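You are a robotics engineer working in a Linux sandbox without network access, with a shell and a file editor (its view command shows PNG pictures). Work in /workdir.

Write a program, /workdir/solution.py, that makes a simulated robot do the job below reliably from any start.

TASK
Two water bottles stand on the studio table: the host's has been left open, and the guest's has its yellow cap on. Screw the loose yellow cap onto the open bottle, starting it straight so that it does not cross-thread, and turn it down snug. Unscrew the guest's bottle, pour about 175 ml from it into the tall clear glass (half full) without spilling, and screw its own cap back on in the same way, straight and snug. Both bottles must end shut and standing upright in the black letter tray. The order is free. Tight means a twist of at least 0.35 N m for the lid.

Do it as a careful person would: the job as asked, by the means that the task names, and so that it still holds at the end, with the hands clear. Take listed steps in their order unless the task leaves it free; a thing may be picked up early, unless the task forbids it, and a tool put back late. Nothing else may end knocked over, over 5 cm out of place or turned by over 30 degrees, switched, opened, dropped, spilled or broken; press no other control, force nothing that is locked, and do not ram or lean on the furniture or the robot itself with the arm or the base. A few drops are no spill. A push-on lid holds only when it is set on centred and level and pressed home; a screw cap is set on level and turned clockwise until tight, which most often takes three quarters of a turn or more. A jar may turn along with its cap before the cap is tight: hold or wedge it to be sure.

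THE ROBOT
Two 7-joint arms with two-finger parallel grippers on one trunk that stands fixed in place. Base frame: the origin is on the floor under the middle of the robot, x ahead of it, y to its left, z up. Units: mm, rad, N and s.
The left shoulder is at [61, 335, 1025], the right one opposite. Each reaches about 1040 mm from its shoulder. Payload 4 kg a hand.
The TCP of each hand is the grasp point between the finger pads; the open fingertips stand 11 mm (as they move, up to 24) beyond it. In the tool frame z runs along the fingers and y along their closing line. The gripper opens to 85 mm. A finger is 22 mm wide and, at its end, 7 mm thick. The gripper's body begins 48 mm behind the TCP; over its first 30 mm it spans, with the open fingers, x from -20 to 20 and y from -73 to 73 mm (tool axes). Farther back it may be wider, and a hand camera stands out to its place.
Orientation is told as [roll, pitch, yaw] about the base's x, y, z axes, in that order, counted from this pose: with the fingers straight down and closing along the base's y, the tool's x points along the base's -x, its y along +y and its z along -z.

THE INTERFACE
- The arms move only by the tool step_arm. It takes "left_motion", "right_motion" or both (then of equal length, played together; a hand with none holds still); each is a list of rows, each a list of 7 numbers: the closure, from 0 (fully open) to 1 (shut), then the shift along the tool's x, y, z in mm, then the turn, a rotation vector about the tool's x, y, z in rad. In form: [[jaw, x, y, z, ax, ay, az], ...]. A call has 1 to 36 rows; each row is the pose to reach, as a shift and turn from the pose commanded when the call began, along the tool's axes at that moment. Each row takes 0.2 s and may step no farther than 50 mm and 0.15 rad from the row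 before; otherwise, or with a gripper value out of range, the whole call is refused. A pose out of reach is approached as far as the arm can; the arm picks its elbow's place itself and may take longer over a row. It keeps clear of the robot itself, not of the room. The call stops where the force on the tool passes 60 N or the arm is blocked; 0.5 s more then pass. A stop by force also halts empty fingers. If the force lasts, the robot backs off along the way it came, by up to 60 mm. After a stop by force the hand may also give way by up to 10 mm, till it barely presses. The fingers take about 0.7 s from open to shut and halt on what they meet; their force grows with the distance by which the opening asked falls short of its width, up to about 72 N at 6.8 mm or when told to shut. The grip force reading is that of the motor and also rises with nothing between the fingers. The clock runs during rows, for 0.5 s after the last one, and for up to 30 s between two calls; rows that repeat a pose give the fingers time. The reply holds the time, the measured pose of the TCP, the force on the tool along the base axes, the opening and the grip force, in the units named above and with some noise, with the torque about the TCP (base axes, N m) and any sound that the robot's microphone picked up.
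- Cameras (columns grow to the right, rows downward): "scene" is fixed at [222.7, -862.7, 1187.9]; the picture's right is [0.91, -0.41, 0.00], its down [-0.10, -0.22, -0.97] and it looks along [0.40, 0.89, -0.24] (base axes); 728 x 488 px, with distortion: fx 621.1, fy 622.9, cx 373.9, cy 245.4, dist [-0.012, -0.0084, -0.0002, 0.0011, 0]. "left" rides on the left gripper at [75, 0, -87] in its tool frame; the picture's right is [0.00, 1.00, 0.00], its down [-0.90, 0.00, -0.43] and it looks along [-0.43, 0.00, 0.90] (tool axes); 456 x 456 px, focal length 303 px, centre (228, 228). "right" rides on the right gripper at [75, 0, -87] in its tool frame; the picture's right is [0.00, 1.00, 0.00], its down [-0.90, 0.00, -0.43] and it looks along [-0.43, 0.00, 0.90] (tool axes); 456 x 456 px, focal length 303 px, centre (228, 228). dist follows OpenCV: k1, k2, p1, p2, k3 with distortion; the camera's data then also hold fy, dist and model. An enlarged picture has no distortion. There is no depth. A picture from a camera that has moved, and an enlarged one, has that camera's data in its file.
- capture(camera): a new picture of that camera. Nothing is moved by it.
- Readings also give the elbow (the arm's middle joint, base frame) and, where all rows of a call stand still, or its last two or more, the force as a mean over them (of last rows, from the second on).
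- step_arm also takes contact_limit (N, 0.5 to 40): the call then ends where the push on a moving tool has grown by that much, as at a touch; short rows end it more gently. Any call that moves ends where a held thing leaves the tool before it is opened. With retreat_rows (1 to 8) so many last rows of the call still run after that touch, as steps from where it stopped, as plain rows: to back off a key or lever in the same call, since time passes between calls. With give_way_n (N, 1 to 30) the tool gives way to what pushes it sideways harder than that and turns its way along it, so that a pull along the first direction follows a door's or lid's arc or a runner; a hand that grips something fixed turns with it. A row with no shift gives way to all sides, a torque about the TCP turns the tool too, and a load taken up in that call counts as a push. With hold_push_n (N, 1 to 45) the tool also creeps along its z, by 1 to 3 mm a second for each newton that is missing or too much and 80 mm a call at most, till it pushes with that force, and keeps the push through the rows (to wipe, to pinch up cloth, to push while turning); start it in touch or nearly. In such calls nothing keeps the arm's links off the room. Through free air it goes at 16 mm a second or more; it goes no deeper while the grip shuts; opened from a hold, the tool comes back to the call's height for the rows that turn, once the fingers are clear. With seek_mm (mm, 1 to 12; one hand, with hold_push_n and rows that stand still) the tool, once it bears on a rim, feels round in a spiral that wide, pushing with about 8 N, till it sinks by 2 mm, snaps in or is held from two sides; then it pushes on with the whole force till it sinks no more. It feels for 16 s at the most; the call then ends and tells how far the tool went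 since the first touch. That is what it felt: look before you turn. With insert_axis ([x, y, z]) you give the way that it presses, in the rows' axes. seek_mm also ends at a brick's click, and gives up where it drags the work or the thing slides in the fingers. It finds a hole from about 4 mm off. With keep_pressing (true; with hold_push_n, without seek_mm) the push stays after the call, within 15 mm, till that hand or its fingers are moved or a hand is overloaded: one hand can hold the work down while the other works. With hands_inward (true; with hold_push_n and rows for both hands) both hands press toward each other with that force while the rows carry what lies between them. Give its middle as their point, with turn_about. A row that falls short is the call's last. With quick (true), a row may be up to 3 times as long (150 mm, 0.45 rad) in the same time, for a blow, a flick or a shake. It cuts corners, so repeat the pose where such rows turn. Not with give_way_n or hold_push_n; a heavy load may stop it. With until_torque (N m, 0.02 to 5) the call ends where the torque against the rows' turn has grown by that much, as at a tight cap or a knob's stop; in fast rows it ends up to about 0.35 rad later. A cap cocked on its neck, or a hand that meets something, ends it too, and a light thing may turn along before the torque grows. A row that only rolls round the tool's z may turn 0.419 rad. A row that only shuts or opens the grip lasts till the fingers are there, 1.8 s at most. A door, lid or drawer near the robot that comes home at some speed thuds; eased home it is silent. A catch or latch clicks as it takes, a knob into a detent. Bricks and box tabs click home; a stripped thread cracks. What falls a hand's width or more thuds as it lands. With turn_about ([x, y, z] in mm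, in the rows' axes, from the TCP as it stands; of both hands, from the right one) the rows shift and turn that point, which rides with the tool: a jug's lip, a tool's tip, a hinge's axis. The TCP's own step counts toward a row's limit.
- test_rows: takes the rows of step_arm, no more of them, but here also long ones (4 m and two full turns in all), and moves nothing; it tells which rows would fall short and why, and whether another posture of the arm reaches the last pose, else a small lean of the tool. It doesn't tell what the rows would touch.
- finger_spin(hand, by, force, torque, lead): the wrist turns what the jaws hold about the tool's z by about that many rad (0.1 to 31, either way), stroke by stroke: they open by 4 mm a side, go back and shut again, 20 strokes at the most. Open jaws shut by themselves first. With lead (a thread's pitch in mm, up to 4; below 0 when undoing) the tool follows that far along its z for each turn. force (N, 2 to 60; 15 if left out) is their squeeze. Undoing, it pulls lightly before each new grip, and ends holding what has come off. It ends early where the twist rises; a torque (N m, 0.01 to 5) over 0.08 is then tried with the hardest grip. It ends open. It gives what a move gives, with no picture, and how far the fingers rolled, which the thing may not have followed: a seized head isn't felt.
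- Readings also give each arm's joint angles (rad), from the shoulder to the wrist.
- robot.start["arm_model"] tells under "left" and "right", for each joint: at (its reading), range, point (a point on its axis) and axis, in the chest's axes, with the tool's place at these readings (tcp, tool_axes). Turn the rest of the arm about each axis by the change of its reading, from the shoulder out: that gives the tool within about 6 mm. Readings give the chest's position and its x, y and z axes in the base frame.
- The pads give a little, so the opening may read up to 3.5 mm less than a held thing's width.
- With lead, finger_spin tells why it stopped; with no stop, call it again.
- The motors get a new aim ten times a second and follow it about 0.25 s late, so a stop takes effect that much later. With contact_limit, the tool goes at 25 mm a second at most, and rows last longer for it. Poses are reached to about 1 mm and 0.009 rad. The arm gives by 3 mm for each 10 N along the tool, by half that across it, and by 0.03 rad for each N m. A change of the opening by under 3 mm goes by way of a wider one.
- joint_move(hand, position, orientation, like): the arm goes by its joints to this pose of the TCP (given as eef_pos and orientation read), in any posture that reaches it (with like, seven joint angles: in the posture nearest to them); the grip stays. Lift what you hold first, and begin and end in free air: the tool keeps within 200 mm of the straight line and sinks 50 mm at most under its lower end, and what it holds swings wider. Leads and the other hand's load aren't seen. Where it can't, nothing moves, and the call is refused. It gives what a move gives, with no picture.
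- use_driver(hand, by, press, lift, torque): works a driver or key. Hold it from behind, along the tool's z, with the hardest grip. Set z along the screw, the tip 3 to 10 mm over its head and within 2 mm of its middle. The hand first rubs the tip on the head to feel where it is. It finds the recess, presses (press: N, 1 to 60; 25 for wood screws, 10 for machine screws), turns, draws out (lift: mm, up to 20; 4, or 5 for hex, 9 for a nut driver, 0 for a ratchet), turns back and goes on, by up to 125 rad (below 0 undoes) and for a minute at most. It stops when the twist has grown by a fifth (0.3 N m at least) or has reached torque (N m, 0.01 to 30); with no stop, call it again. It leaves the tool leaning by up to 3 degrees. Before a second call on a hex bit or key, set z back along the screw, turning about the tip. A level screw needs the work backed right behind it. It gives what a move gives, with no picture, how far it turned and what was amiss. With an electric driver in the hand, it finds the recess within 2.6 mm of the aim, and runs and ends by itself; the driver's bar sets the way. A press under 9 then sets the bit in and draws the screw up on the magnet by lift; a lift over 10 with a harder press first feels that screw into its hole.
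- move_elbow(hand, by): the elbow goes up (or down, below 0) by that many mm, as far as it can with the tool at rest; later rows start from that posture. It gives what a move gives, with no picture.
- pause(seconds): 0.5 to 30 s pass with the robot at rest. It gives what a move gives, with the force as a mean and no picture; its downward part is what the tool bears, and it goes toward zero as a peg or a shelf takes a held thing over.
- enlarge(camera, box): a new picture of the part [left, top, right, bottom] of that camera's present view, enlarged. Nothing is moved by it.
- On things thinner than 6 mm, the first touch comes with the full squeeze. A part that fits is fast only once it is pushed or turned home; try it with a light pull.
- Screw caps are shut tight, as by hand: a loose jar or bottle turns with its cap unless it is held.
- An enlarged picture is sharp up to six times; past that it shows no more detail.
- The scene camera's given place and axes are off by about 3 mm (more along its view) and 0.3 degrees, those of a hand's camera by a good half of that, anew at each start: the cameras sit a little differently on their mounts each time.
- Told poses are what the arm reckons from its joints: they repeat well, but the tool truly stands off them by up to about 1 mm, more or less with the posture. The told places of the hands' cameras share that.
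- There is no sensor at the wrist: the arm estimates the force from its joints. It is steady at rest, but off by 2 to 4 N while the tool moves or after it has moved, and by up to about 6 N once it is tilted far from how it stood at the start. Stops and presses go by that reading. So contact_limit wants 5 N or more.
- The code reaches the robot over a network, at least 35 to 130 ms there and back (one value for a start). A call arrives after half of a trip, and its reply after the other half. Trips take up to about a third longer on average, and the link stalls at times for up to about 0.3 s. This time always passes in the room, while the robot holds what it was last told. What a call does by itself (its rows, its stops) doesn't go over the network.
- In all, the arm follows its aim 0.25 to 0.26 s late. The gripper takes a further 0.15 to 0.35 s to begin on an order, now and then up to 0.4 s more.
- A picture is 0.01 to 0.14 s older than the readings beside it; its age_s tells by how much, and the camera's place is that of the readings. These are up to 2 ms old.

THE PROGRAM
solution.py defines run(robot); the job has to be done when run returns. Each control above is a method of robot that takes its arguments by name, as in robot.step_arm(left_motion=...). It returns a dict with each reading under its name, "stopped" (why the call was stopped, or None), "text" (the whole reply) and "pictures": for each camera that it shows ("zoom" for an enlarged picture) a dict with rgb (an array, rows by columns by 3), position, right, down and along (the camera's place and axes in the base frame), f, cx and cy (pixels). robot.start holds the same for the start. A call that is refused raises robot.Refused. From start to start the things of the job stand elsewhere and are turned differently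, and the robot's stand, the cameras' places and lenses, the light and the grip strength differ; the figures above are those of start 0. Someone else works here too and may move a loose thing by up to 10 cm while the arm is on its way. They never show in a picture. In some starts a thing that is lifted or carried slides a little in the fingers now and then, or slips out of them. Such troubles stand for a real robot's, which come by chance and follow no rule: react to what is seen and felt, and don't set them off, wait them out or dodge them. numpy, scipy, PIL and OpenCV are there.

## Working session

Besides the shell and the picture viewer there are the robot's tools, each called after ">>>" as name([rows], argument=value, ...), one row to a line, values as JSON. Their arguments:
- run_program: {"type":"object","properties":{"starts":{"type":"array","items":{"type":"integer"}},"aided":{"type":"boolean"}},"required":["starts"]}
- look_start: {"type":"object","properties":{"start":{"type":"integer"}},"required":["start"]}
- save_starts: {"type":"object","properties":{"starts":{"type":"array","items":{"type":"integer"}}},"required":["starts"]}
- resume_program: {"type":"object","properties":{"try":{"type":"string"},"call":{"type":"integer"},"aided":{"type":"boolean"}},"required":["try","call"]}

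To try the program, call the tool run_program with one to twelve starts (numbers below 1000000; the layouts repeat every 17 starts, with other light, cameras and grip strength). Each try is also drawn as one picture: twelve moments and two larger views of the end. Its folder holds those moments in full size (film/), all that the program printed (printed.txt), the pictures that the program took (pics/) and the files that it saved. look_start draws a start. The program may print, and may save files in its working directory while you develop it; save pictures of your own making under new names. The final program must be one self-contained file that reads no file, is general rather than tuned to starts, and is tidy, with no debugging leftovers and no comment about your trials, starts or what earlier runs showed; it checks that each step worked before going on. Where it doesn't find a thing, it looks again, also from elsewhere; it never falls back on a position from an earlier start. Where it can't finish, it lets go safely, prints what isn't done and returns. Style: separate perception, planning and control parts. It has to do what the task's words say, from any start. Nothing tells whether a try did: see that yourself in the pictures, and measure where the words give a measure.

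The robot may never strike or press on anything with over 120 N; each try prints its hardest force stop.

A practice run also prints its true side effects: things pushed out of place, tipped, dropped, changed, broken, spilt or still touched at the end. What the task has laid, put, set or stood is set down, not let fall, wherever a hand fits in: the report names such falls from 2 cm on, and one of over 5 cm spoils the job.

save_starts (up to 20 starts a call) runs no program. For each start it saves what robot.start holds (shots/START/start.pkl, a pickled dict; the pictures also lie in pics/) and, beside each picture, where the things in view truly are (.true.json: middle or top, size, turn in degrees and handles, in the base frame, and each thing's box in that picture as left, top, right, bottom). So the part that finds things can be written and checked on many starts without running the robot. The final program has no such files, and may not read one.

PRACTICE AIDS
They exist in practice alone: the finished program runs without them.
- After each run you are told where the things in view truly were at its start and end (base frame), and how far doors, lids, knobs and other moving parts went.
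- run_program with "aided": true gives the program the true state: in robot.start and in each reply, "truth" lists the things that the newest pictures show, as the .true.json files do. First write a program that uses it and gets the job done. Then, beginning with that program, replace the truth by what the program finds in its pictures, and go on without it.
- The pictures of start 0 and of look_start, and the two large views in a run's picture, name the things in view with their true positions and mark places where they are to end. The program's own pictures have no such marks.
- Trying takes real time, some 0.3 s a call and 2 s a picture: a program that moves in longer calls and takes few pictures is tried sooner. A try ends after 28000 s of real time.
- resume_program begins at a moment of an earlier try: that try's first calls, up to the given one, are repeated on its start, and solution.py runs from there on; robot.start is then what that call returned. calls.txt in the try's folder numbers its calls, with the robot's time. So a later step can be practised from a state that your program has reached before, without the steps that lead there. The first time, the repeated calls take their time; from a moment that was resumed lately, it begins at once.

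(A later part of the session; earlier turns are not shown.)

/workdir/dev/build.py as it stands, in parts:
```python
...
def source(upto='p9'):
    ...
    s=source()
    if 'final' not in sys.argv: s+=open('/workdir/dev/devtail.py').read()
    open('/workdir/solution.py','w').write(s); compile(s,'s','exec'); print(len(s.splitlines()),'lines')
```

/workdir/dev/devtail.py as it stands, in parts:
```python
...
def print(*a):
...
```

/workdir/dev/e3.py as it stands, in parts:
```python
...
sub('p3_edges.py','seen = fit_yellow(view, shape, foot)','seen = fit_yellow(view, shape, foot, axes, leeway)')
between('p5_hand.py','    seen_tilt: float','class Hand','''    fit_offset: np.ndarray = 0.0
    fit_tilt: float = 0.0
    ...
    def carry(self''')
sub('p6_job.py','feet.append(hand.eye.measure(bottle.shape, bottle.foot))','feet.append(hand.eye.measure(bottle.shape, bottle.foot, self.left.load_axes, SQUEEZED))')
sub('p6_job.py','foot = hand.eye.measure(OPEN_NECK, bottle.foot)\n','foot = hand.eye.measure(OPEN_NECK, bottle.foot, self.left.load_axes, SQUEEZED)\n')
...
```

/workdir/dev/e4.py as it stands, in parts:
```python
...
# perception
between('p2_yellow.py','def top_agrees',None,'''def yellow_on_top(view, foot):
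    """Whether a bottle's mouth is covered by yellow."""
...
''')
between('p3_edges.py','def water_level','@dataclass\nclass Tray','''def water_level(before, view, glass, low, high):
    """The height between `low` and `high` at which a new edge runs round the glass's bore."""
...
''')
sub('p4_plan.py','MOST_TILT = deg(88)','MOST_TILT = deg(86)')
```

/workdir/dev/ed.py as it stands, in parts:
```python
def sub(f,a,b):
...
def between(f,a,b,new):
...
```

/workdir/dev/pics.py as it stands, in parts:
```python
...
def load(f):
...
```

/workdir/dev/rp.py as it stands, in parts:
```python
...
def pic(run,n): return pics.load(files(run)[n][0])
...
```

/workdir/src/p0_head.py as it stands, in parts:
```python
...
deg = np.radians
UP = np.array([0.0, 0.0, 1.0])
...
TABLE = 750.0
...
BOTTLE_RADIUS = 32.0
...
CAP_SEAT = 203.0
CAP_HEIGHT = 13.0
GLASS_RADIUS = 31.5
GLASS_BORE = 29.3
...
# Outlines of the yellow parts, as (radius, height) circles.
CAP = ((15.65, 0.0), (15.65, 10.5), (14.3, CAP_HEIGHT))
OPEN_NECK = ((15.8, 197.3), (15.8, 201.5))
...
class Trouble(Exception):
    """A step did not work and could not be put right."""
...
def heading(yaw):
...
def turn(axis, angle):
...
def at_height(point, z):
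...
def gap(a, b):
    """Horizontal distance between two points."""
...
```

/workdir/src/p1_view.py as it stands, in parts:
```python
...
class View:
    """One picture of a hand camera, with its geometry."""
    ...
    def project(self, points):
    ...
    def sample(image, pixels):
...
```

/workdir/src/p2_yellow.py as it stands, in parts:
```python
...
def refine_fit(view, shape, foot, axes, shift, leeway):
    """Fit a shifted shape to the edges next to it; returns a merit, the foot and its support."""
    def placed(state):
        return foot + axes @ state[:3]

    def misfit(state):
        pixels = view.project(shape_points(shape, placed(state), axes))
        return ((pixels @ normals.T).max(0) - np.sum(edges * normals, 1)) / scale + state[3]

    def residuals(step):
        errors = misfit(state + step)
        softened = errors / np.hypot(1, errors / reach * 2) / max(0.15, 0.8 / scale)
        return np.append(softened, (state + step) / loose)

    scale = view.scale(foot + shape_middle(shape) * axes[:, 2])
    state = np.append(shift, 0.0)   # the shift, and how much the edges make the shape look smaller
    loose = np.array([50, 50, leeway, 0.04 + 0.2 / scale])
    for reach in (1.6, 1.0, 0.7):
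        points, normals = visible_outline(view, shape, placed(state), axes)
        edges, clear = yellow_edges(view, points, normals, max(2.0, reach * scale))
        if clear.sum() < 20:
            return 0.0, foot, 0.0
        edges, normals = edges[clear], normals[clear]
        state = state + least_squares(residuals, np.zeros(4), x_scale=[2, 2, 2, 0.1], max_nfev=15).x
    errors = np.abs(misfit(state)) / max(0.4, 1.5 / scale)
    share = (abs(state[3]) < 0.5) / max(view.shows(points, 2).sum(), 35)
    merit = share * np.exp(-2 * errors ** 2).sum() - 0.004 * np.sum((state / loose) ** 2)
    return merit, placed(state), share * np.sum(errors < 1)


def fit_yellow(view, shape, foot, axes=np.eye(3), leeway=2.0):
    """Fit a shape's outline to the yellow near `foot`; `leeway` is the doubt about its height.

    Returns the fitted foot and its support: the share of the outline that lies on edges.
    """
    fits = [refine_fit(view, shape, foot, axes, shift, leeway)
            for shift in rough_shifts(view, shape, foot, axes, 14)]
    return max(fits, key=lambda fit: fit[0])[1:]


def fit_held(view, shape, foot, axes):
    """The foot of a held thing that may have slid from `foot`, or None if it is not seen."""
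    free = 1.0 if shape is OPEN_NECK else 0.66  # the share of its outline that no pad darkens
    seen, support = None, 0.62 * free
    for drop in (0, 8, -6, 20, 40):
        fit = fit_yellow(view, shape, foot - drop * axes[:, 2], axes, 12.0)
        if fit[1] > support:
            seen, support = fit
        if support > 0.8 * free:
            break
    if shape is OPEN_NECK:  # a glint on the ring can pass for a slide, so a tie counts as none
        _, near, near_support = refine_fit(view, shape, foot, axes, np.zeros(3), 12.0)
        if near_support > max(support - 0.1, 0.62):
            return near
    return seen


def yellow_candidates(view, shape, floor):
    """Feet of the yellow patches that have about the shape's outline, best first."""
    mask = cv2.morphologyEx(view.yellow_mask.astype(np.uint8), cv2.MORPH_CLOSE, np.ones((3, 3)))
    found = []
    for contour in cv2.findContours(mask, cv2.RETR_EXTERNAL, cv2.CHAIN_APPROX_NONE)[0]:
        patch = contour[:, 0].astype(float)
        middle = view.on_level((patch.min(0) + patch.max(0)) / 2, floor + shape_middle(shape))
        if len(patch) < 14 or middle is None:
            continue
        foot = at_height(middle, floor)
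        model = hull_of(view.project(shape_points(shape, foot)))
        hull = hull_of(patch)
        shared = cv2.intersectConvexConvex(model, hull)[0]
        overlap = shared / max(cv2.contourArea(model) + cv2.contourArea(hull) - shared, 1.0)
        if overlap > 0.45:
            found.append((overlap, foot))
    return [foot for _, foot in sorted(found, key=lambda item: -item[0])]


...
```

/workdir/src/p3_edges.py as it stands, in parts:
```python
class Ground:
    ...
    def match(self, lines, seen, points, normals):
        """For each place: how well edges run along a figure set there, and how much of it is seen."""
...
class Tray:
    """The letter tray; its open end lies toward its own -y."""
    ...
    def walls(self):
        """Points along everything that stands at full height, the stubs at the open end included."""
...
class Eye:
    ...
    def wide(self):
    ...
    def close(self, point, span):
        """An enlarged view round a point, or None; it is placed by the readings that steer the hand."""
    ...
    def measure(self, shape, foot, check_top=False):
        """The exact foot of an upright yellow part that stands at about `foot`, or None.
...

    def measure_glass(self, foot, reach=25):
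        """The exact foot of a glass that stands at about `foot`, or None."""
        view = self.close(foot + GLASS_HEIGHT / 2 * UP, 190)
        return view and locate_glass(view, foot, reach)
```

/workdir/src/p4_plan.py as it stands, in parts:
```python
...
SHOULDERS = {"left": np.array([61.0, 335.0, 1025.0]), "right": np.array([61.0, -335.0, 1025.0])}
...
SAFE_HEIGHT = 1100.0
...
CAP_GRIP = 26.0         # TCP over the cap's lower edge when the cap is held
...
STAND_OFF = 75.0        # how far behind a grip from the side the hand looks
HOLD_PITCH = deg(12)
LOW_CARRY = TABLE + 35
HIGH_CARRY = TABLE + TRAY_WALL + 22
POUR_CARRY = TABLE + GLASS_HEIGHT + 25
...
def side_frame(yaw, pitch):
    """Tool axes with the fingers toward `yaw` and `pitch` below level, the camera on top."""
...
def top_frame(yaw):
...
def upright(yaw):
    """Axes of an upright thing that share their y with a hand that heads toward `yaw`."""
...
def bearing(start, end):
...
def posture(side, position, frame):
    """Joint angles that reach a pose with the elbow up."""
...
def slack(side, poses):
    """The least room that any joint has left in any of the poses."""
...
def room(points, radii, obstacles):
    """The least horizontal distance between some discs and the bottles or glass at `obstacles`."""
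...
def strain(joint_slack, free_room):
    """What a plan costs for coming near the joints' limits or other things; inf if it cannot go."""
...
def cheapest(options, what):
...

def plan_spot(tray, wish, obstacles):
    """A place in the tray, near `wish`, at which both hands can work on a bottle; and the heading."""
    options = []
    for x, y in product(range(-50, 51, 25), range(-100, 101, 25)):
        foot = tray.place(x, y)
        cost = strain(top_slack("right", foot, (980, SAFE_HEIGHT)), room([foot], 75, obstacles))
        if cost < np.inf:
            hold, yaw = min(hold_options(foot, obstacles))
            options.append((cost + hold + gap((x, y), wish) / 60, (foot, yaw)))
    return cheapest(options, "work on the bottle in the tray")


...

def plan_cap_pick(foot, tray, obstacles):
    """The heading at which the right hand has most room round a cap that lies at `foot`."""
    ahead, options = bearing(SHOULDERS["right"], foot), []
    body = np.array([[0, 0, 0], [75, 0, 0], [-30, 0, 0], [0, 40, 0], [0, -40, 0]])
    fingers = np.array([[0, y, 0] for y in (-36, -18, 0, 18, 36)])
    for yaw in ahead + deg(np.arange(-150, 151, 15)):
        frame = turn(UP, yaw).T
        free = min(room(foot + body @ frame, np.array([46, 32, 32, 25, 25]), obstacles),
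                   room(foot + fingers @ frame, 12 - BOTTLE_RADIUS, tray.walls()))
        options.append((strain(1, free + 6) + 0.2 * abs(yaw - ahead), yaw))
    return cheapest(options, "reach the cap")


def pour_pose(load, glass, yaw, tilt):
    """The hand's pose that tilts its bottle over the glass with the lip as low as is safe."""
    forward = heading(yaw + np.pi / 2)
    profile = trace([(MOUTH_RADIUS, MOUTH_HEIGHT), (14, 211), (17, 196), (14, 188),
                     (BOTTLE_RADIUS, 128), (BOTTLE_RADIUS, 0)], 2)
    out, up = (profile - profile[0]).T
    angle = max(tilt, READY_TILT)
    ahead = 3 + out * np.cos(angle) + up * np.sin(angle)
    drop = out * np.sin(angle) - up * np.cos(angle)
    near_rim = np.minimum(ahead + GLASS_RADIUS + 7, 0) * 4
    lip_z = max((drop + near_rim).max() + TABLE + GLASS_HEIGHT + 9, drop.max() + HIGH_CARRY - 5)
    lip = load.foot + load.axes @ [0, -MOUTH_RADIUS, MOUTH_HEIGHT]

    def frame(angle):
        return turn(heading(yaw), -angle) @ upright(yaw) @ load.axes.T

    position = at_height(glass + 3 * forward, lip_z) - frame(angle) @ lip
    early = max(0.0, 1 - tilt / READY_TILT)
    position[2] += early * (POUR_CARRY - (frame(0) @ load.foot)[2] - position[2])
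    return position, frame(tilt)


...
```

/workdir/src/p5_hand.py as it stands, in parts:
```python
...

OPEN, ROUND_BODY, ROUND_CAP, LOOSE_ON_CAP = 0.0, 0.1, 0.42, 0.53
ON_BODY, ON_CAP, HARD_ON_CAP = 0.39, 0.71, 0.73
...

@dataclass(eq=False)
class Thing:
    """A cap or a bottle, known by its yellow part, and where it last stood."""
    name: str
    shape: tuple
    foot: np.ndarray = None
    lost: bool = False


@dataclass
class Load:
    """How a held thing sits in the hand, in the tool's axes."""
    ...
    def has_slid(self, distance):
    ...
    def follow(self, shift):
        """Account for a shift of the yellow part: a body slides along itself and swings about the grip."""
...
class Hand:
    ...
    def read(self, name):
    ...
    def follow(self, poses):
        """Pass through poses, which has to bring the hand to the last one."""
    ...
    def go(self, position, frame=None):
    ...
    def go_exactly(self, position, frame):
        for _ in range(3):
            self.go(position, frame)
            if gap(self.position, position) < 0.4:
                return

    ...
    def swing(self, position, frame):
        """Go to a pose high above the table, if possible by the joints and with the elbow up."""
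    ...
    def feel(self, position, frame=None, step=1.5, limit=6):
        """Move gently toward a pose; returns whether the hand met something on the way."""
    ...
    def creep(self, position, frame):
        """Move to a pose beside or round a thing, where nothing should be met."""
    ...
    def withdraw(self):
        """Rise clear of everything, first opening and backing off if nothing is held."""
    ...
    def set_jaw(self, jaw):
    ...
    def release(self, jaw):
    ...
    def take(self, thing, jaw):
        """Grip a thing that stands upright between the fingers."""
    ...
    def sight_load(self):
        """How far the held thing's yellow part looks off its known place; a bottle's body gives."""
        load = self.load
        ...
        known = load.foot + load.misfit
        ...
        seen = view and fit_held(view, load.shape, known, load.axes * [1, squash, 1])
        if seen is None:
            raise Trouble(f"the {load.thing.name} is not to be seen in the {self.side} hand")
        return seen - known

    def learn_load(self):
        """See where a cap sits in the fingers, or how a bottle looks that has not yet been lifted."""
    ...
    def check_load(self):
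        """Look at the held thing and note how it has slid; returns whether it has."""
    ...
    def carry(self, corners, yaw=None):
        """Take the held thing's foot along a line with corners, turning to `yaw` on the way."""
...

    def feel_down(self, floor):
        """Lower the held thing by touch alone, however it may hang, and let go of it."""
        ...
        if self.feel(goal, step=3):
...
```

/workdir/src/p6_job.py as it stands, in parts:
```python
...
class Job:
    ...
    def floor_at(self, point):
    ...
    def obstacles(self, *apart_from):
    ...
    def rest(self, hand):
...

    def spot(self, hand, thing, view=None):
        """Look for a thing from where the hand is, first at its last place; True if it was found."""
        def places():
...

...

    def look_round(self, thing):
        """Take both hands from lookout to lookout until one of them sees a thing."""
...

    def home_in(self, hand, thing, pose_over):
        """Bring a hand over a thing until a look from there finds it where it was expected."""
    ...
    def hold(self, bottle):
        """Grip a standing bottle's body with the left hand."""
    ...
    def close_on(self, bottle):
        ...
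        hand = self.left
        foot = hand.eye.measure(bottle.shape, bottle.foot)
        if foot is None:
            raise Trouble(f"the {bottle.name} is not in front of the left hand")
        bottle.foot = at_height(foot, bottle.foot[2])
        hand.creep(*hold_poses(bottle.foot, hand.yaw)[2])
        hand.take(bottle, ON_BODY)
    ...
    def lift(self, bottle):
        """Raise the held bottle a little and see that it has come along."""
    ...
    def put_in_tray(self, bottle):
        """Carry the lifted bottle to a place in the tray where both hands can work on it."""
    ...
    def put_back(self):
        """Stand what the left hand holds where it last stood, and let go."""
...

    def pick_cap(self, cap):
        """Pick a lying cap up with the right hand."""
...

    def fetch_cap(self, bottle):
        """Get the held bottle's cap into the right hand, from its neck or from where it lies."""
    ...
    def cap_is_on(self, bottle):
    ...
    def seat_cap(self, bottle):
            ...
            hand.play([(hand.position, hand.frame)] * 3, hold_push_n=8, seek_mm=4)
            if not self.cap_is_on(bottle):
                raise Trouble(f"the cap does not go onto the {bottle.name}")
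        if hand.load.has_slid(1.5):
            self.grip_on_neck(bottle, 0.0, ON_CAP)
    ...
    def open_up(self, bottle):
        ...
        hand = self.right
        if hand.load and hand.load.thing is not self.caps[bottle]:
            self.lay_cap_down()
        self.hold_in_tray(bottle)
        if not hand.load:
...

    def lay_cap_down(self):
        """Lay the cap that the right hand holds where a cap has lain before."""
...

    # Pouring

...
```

View /tmp/m.png

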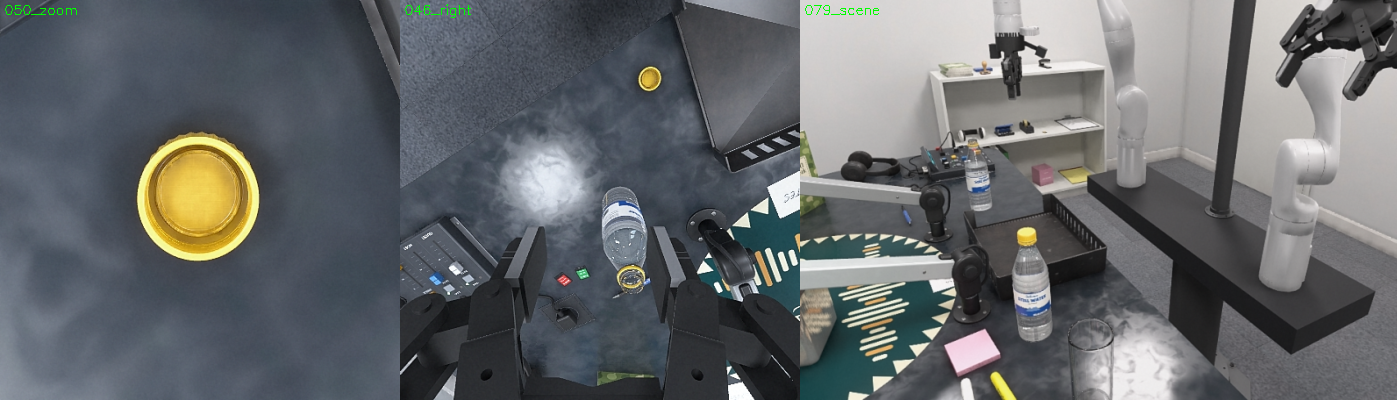

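```bash
cd /workdir/dev && cat > /tmp/e1.py <<'EOF'
import sys; sys.path.insert(0,'/workdir/dev')
from ed import *
# ---- constants
sub('p0_head.py','''CAP_HEIGHT = 13.0
''','''CAP_RADIUS = 15.65
CAP_HEIGHT = 13.0
''')
sub('p0_head.py','CAP = ((15.65, 0.0), (15.65, 10.5), (14.3, CAP_HEIGHT))','CAP = ((CAP_RADIUS, 0.0), (CAP_RADIUS, 10.5), (14.3, CAP_HEIGHT))')
# ---- perception
sub('p2_yellow.py','''    loose = np.array([50, 50, leeway, 0.04 + 0.2 / scale])
''','''    loose = np.append(leeway, 0.04 + 0.2 / scale)
''')
sub('p2_yellow.py','''def fit_yellow(view, shape, foot, axes=np.eye(3), leeway=2.0):
    """Fit a shape's outline to the yellow near `foot`; `leeway` is the doubt about its height.
''','''def fit_yellow(view, shape, foot, axes=np.eye(3), leeway=(50, 50, 2)):
    """Fit a shape's outline to the yellow near `foot`; `leeway` is the doubt along each of its axes.
''')
sub('p2_yellow.py','''    seen, support = None, 0.62 * free
''','''    seen, support, leeway = None, 0.62 * free, (50, 50, 12)
''')
sub('p2_yellow.py','axes[:, 2], axes, 12.0)','axes[:, 2], axes, leeway)')
sub('p2_yellow.py','np.zeros(3), 12.0)','np.zeros(3), leeway)')
sub('p2_yellow.py','''def yellow_candidates(''','''def looks_hollow(view, top):
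    """Whether a flat cap, whose upper face lies round `top`, shows a bright rim with shade inside."""
    away = np.arctan2(*(top - view.eye)[1::-1])
    arc = np.array([heading(away + angle) for angle in np.linspace(-1.3, 1.3, 40)])
    rim, inside = (np.median(view.sample(view.tone, view.project(top + r * arc))) for r in (14.0, 11.8))
    return rim - inside > 0.14


def fit_fallen_cap(view, place):
    """The spot under a cap that lies in any way near `place`, and its axis; or None."""
    foot, support = fit_yellow(view, CAP, place)
    top = foot + CAP_HEIGHT * UP
    fits = [(support, foot, -UP if looks_hollow(view, top) else UP)]
    for yaw in deg(np.arange(0, 180, 10)) if support < 0.8 else ():
        axes = np.column_stack([UP, heading(yaw - np.pi / 2), heading(yaw)])
        offset = axes @ [CAP_RADIUS, 0, -CAP_HEIGHT / 2]
        foot, support = fit_yellow(view, CAP, place + offset, axes, (2, 50, 50))
        fits.append((support, foot - offset, heading(yaw)))
    support, foot, axis = max(fits, key=lambda fit: fit[0])
    return (foot, axis) if support > 0.6 and abs(foot[2] - place[2]) < 10 else None


def yellow_candidates(''')
sub('p2_yellow.py','overlap > 0.45','overlap > 0.35')
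sub('p3_edges.py','''    def measure_glass(''','''    def measure_fallen_cap(self, place):
        """The exact spot under a cap that lies at about `place`, and its axis; or None."""
        view = self.close(place + CAP_HEIGHT / 2 * UP, 64)
        return view and fit_fallen_cap(view, place)

    def measure_glass(''')
# ---- planning
sub('p4_plan.py','''HOLD_PITCH = deg(12)
''','''HOLD_PITCH = deg(12)
FINGERTIP = 24.0        # how far the nearly shut fingers reach beyond the TCP
''')
sub('p4_plan.py','''def plan_spot(tray, wish, obstacles):''','''def plan_spot(tray, wish, obstacles, lying):''')
sub('p4_plan.py','room([foot], 75, obstacles))','room([foot], 75, obstacles + lying))')
between('p4_plan.py','def plan_cap_pick','def pour_pose','''def cap_pick_options(foot, tray, obstacles):
    ahead = bearing(SHOULDERS["right"], foot)
    body = np.array([[0, 0, 0], [75, 0, 0], [-30, 0, 0], [0, 40, 0], [0, -40, 0]])
    fingers = np.array([[0, y, 0] for y in (-36, -18, 0, 18, 36)])
    for yaw in ahead + deg(np.arange(-150, 151, 15)):
        frame = turn(UP, yaw).T
        free = min(room(foot + body @ frame, np.array([46, 32, 32, 25, 25]), obstacles),
                   room(foot + fingers @ frame, 12 - BOTTLE_RADIUS, tray.walls()))
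        yield strain(1, free + 6) + 0.2 * abs(yaw - ahead), yaw


def plan_cap_pick(foot, tray, obstacles):
    """The heading at which the right hand has most room round a cap that lies at `foot`."""
    return cheapest(cap_pick_options(foot, tray, obstacles), "reach the cap")


def plan_topple(foot, axis, tray, obstacles):
    """The way in which shut fingers push a cap over that stands on its edge."""
    def free(point):
        return min(room([point], 40, obstacles), room([point], 8 - BOTTLE_RADIUS, tray.walls()))

    return cheapest([(strain(1, free(foot - 26 * way)), way) for way in (axis, -axis)], "topple the cap")


def quarter_turn(centre, yaw, ends_flat):
    """Poses that roll a cap by a quarter turn round its `centre`, the fingertips clear of the table."""
    held = np.array([-6.5 if ends_flat else 5.5, 0.0, FINGERTIP - 2.5])
    frames = [side_frame(yaw, pitch) for pitch in deg(np.linspace(125, 35, 16))]
    return [(centre - frame @ held, frame) for frame in frames]


def plan_turn_over(place, tray, obstacles):
    """The heading at which the right hand has most room to turn a cap over at `place`."""
    options = []
    for yaw in deg(np.arange(20, 111, 10)):
        low = place + np.array([[-80], [0], [60], [120]]) * heading(yaw)
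        free = min(room(low, 50, obstacles), room(low, 25 - BOTTLE_RADIUS, tray.walls()))
        options.append((strain(slack("right", quarter_turn(place, yaw, True)), free), yaw))
    return cheapest(options, "turn the cap over")


''')
# ---- hand
between('p5_hand.py','@dataclass(eq=False)\nclass Thing','@dataclass\nclass Load','''@dataclass(eq=False)
class Thing:
    """A cap or a bottle, known by its yellow part, and where it last stood."""
    name: str
    shape: tuple
    foot: np.ndarray = None
    lost: bool = False          # it may have fallen since it was last gripped
    axis: np.ndarray = None     # how it lies, if it is a cap that has fallen


''')
sub('p5_hand.py','''        if seen is None:
            raise Trouble(f"the {load.thing.name} is not''','''        if seen is None:
            load.thing.lost = True
            raise Trouble(f"the {load.thing.name} is not''')
sub('p5_hand.py','''    def feel_down(self, floor):''','''    def roll_over(self, place, yaw):
        """Turn a cap over that lies flat between the open fingers: onto its edge, then onto its face."""
        for start, end in ((CAP_HEIGHT / 2, CAP_RADIUS), (CAP_RADIUS, CAP_HEIGHT / 2)):
            lying, raised, pressed = (quarter_turn(place + height * UP, yaw, end < start)
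                                      for height in (start, 32, end - 7))
            self.go(lying[0][0] + 4 * UP, lying[0][1])
            self.creep(*lying[0])
            self.set_jaw(ON_CAP)
            self.go(*raised[0])
            self.follow(raised[1:])
            if not self.feel(*pressed[-1]):
                raise Trouble("the cap did not come down on the table")
            self.set_jaw(LOOSE_ON_CAP)
            self.follow(quarter_turn(place + (end + 5) * UP, yaw, end < start)[:5:-1])

    def feel_down(self, floor):''')
# ---- job
between('p6_job.py','    def spot(self','    def look_round','''    def measure(self, hand, thing, place, is_new=False):
        """Note where exactly a thing stands that a hand sees at about `place`; returns whether it does."""
        place = at_height(place, self.floor_at(place))
        if thing.shape is CAP and thing.lost:
            foot, thing.axis = hand.eye.measure_fallen_cap(place) or (None, None)
        else:
            foot = hand.eye.measure(thing.shape, place, check_top=is_new)
        if foot is not None:
            thing.foot = at_height(foot, self.floor_at(foot))
        return foot is not None

    def spot(self, hand, thing, view=None):
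        """Look for a thing from where the hand is, first at its last place; returns whether it is seen."""
        if thing.foot is not None and self.measure(hand, thing, thing.foot):
            return True
        places = yellow_candidates(view or hand.eye.wide(), thing.shape, TABLE)
        if thing.foot is not None:
            places.sort(key=lambda place: gap(place, thing.foot))
        others = [b.foot for b in (self.host, self.guest) if b is not thing and b.foot is not None]
        places = [place for place in places if room([place], 0, others) > 5]
        return any(self.measure(hand, thing, place, is_new=True) for place in places[:3])

''')
sub('p6_job.py','''        foot = hand.eye.measure(bottle.shape, bottle.foot)
        if foot is None:
            raise Trouble(f"the {bottle.name} is not in front of the left hand")
        bottle.foot = at_height(foot, bottle.foot[2])
''','''        if not self.measure(hand, bottle, bottle.foot):
            raise Trouble(f"the {bottle.name} is not in front of the left hand")
''')
sub('p6_job.py','''        foot = hand.eye.measure(bottle.shape, bottle.foot)
        if foot is None:
            raise Trouble(f"the {bottle.name} is not under the left hand")
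        bottle.foot = at_height(foot, bottle.foot[2])
''','''        if not self.measure(hand, bottle, bottle.foot):
            raise Trouble(f"the {bottle.name} is not under the left hand")
''')
sub('p6_job.py','''        for _ in range(3):
            foot, yaw = plan_spot(self.tray, wish, self.obstacles(bottle))
''','''        fallen = [cap.foot for cap in self.caps.values() if cap.lost]
        for _ in range(3):
            foot, yaw = plan_spot(self.tray, wish, self.obstacles(bottle), fallen)
''')
between('p6_job.py','    def pick_cap(self','    def fetch_cap','''    def come_over(self, cap):
        """Bring the right hand close above a lying cap and measure the cap from there."""
        hand = self.right
        self.home_in(hand, cap, lambda foot: (
            at_height(foot, SAFE_HEIGHT), top_frame(plan_cap_pick(foot, self.tray, self.obstacles()))))
        hand.go(cap.foot + (CAP_GRIP + 45) * UP, top_frame(hand.yaw))
        if not self.measure(hand, cap, cap.foot):
            raise Trouble(f"the {cap.name} is not under the right hand")

    def grip_cap(self, cap):
        hand = self.right
        hand.creep(cap.foot + CAP_GRIP * UP, top_frame(hand.yaw))
        hand.take(cap, ON_CAP)

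    def make_room(self, cap):
        """Move the bottle away that keeps the right hand from a fallen cap, if one does."""
        if min(cap_pick_options(cap.foot, self.tray, self.obstacles()))[0] < np.inf:
            return
        bottle = min((self.host, self.guest), key=lambda bottle: gap(bottle.foot, cap.foot))
        if gap(bottle.foot, cap.foot) < 115:
            self.rest(self.right)
            self.hold(bottle)
            self.lift(bottle)
            self.put_in_tray(bottle)
            self.put_back()
            self.rest(self.left)

    def topple(self, cap):
        """Push a cap over that stands on its edge under the right hand."""
        hand, way = self.right, plan_topple(cap.foot, cap.axis, self.tray, self.obstacles())
        height = (FINGERTIP + CAP_RADIUS + 7) * UP
        hand.set_jaw(SHUT)
        hand.go(cap.foot - 26 * way + height + 20 * UP)
        hand.creep(cap.foot - 26 * way + height, hand.frame)
        hand.feel(cap.foot + 3 * way + height, step=2)
        hand.go(hand.position + 30 * UP)
        hand.release(ROUND_CAP)
        cap.foot = cap.foot + 20 * way

    def turn_over(self, cap):
        """Take a cap that lies upside down under the right hand to a free place, and turn it over there."""
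        hand, yaw = self.right, plan_turn_over(self.cap_place, self.tray, self.obstacles())
        self.grip_cap(cap)
        self.lay_cap_down(yaw)
        cap.lost = True
        hand.roll_over(cap.foot, yaw)
        hand.release(ROUND_CAP)

    def retrieve(self, cap):
        """Find a cap that has fallen and get it to lie upright, with the right hand close above it."""
        hand = self.right
        self.put_back()
        self.rest(self.left)
        for _ in range(4):
            if not self.spot(hand, cap):
                self.look_round(cap)
            self.make_room(cap)
            self.come_over(cap)
            if cap.axis[2] > 0.5:
                return
            print(f"The {cap.name} does not lie upright.")
            (self.turn_over if cap.axis[2] < -0.5 else self.topple)(cap)
            hand.withdraw()
        raise Trouble(f"the {cap.name} will not lie upright")

    def pick_cap(self, cap):
        """Pick a lying cap up with the right hand."""
        hand = self.right
        hand.release(ROUND_CAP)
        if cap.lost:
            self.retrieve(cap)
        else:
            self.come_over(cap)
            self.cap_place = cap.foot
        self.grip_cap(cap)
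        hand.learn_load()
        hand.go(hand.position + 15 * UP)
        hand.check_load()
        if hand.load.has_slid(4):
            hand.feel_down(cap.foot[2])
            raise Trouble(f"the {cap.name} was sliding out of the right hand")
        hand.withdraw()

''')
between('p6_job.py','    def lay_cap_down','    # Pouring','''    def lay_cap_down(self, yaw=None):
        """Lay the cap that the right hand holds where the loose cap lay; the fingers stay round it."""
        hand, place = self.right, self.cap_place
        if place is None:
            raise Trouble("no free place for a cap is known")
        yaw = plan_cap_pick(place, self.tray, self.obstacles()) if yaw is None else yaw
        hand.withdraw()
        hand.swing(at_height(place, SAFE_HEIGHT), top_frame(yaw))
        hand.carry([place + 25 * UP])
        hand.feel_down(place[2])

''')
sub('p6_job.py','''        if hand.load and hand.load.thing is not self.caps[bottle]:
            self.lay_cap_down()
''','''        if hand.load and (hand.load.thing is not self.caps[bottle] or hand.load.thing.lost):
            self.lay_cap_down()
''')
sub('p6_job.py','''            if not self.cap_is_on(bottle):
                raise''','''            if not self.cap_is_on(bottle):
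                hand.load.thing.lost = True
                raise''')
sub('p5_hand.py','OPEN, ROUND_BODY, ROUND_CAP, LOOSE_ON_CAP = 0.0, 0.1, 0.42, 0.53','OPEN, ROUND_BODY, ROUND_CAP, LOOSE_ON_CAP, SHUT = 0.0, 0.1, 0.42, 0.53, 0.97')
EOF
python3 /tmp/e1.py && python3 build.py && cat > t_hollow.py <<'EOF'
import rp,build,glob,sys,re,time,pics; exec(build.source('p5'))
np.set_printoptions(precision=1,suppress=True,linewidth=190)
def step(view,top):
    away = np.arctan2(*(top - view.eye)[1::-1])
    arc = np.array([heading(away + angle) for angle in np.linspace(-1.3, 1.3, 40)])
    return np.array([np.median(view.sample(view.tone, view.project(top + r * arc))) for r in (15,14.5,14.0,13.5,13,12.5,11.8,11,10)])
v=View(pics.load('/workdir/runs/016_start7/pics/050_zoom.png')); f,s=fit_yellow(v,CAP,np.array([480,-173,750.])); t=step(v,f+13*UP); print('INV',f,s,(t-t[2])*100)
for run in sorted(x.split('/')[-1] for r in sys.argv[1:] for x in glob.glob(f'/workdir/runs/{r}*')):
    T=open(f'/workdir/runs/{run}/log.txt').read().splitlines()
    for i,l in enumerate(T):
        m=re.match(r'(\d+) \S*pick_cap/measure\S* enlarge',l)
        if not m: continue
        nx=[x for x in T[i+1:i+8] if 'fit_yellow' in x][0]; p=np.array(re.findall(r'\[([^\]]*)\]',nx)[0].split(),float); p[2]=750
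        v=View(rp.pic(run,int(m[1]))); f,s=fit_yellow(v,CAP,p); t=step(v,f+13*UP); print(run,round(s,2),(t-t[2])*100)
EOF
python3 t_hollow.py 014 015; python3 - <<'EOF'
import sys; sys.path.insert(0,'/workdir/dev')
import build; exec(build.source('p5'))
for tx,ty in ((470,0),(470,-50),(520,-100),(570,0),(570,-50)):
    tr=Tray(np.array([tx,ty,750.]),0.); pl=tr.place(-70,-270,750)
    y=plan_turn_over(pl,tr,[tr.place(50,-100),tr.place(0,50)]); print(tx,ty,np.degrees(y)); 
    for p in quarter_turn(pl,y,True)[::5]: print('   ',np.round(posture('right',*p),2))
EOF
```

```text
1834 lines
INV [ 477.6 -173.3  751. ] 1.0 [ -0.8  -0.4   0.   -2.6 -36.4 -41.  -49.1 -56.9 -62.4]
014_start13 0.98 [-85.1 -35.    0.   -0.1   1.9   1.2   2.4   2.1   2.2]
014_start3 0.99 [-77.2 -37.2   0.    0.9   4.4   4.6   2.8   2.3   5.4]
014_start3 0.98 [-80.2 -36.2   0.    1.5   5.6   6.    3.9   3.9   5.4]
014_start5 0.99 [-79.9 -35.8   0.    0.9   2.8   2.    4.5   3.8   3.9]
014_start6 0.99 [-83.6 -63.6   0.    0.2   3.    2.4   4.1   4.3   4.2]
014_start7 0.98 [-68.7 -69.3   0.    1.7   6.1   9.5   4.5   4.7   8. ]
014_start8 0.98 [-73.5 -25.6   0.    2.5   6.1   6.9   4.9   4.7   7.2]
015_start111 0.99 [-84.6 -62.2   0.    0.5   1.5   0.9   1.7   1.8   2.1]
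015_start112 0.99 [-84.7 -47.    0.    0.6   1.9   2.2   3.5   2.7   3.6]
015_start113 0.99 [-59.6 -18.8   0.    0.3   4.7  10.3   2.5   2.3   9.8]
015_start114 0.99 [-81.7 -66.9   0.    0.7   1.7   0.8   2.3   2.2   2. ]
015_start116 0.98 [-80.9 -65.    0.    5.6  10.2   6.    4.1   4.2   4.8]
015_start117 0.99 [-84.6 -49.3   0.    0.6   1.3   1.9   2.4   2.2   2.6]
015_start118 0.96 [-49.2  -7.1   0.    2.6  10.6  13.4   3.9   4.3  12.7]
015_start119 0.98 [-84.5 -37.8   0.    0.5   2.1   2.6   3.8   4.7   4.8]
015_start120 0.99 [-74.9 -51.2   0.    2.8   6.6   7.8   4.8   4.8   8. ]
015_start121 0.99 [-60.3 -35.1   0.    2.    5.7  10.1   4.4   4.5   9.3]
015_start123 0.98 [-82.1 -49.2   0.    0.9   1.4   1.7   2.7   3.2   2.7]
015_start132 0.99 [-80.7 -66.3   0.    1.1   3.1   4.2   4.    4.    4.4]Traceback (most recent call last):
  File "<stdin>", line 5, in <module>
  File "<string>", line 713, in plan_turn_over
  File "<string>", line 604, in cheapest
Trouble: no way to turn the cap over
```

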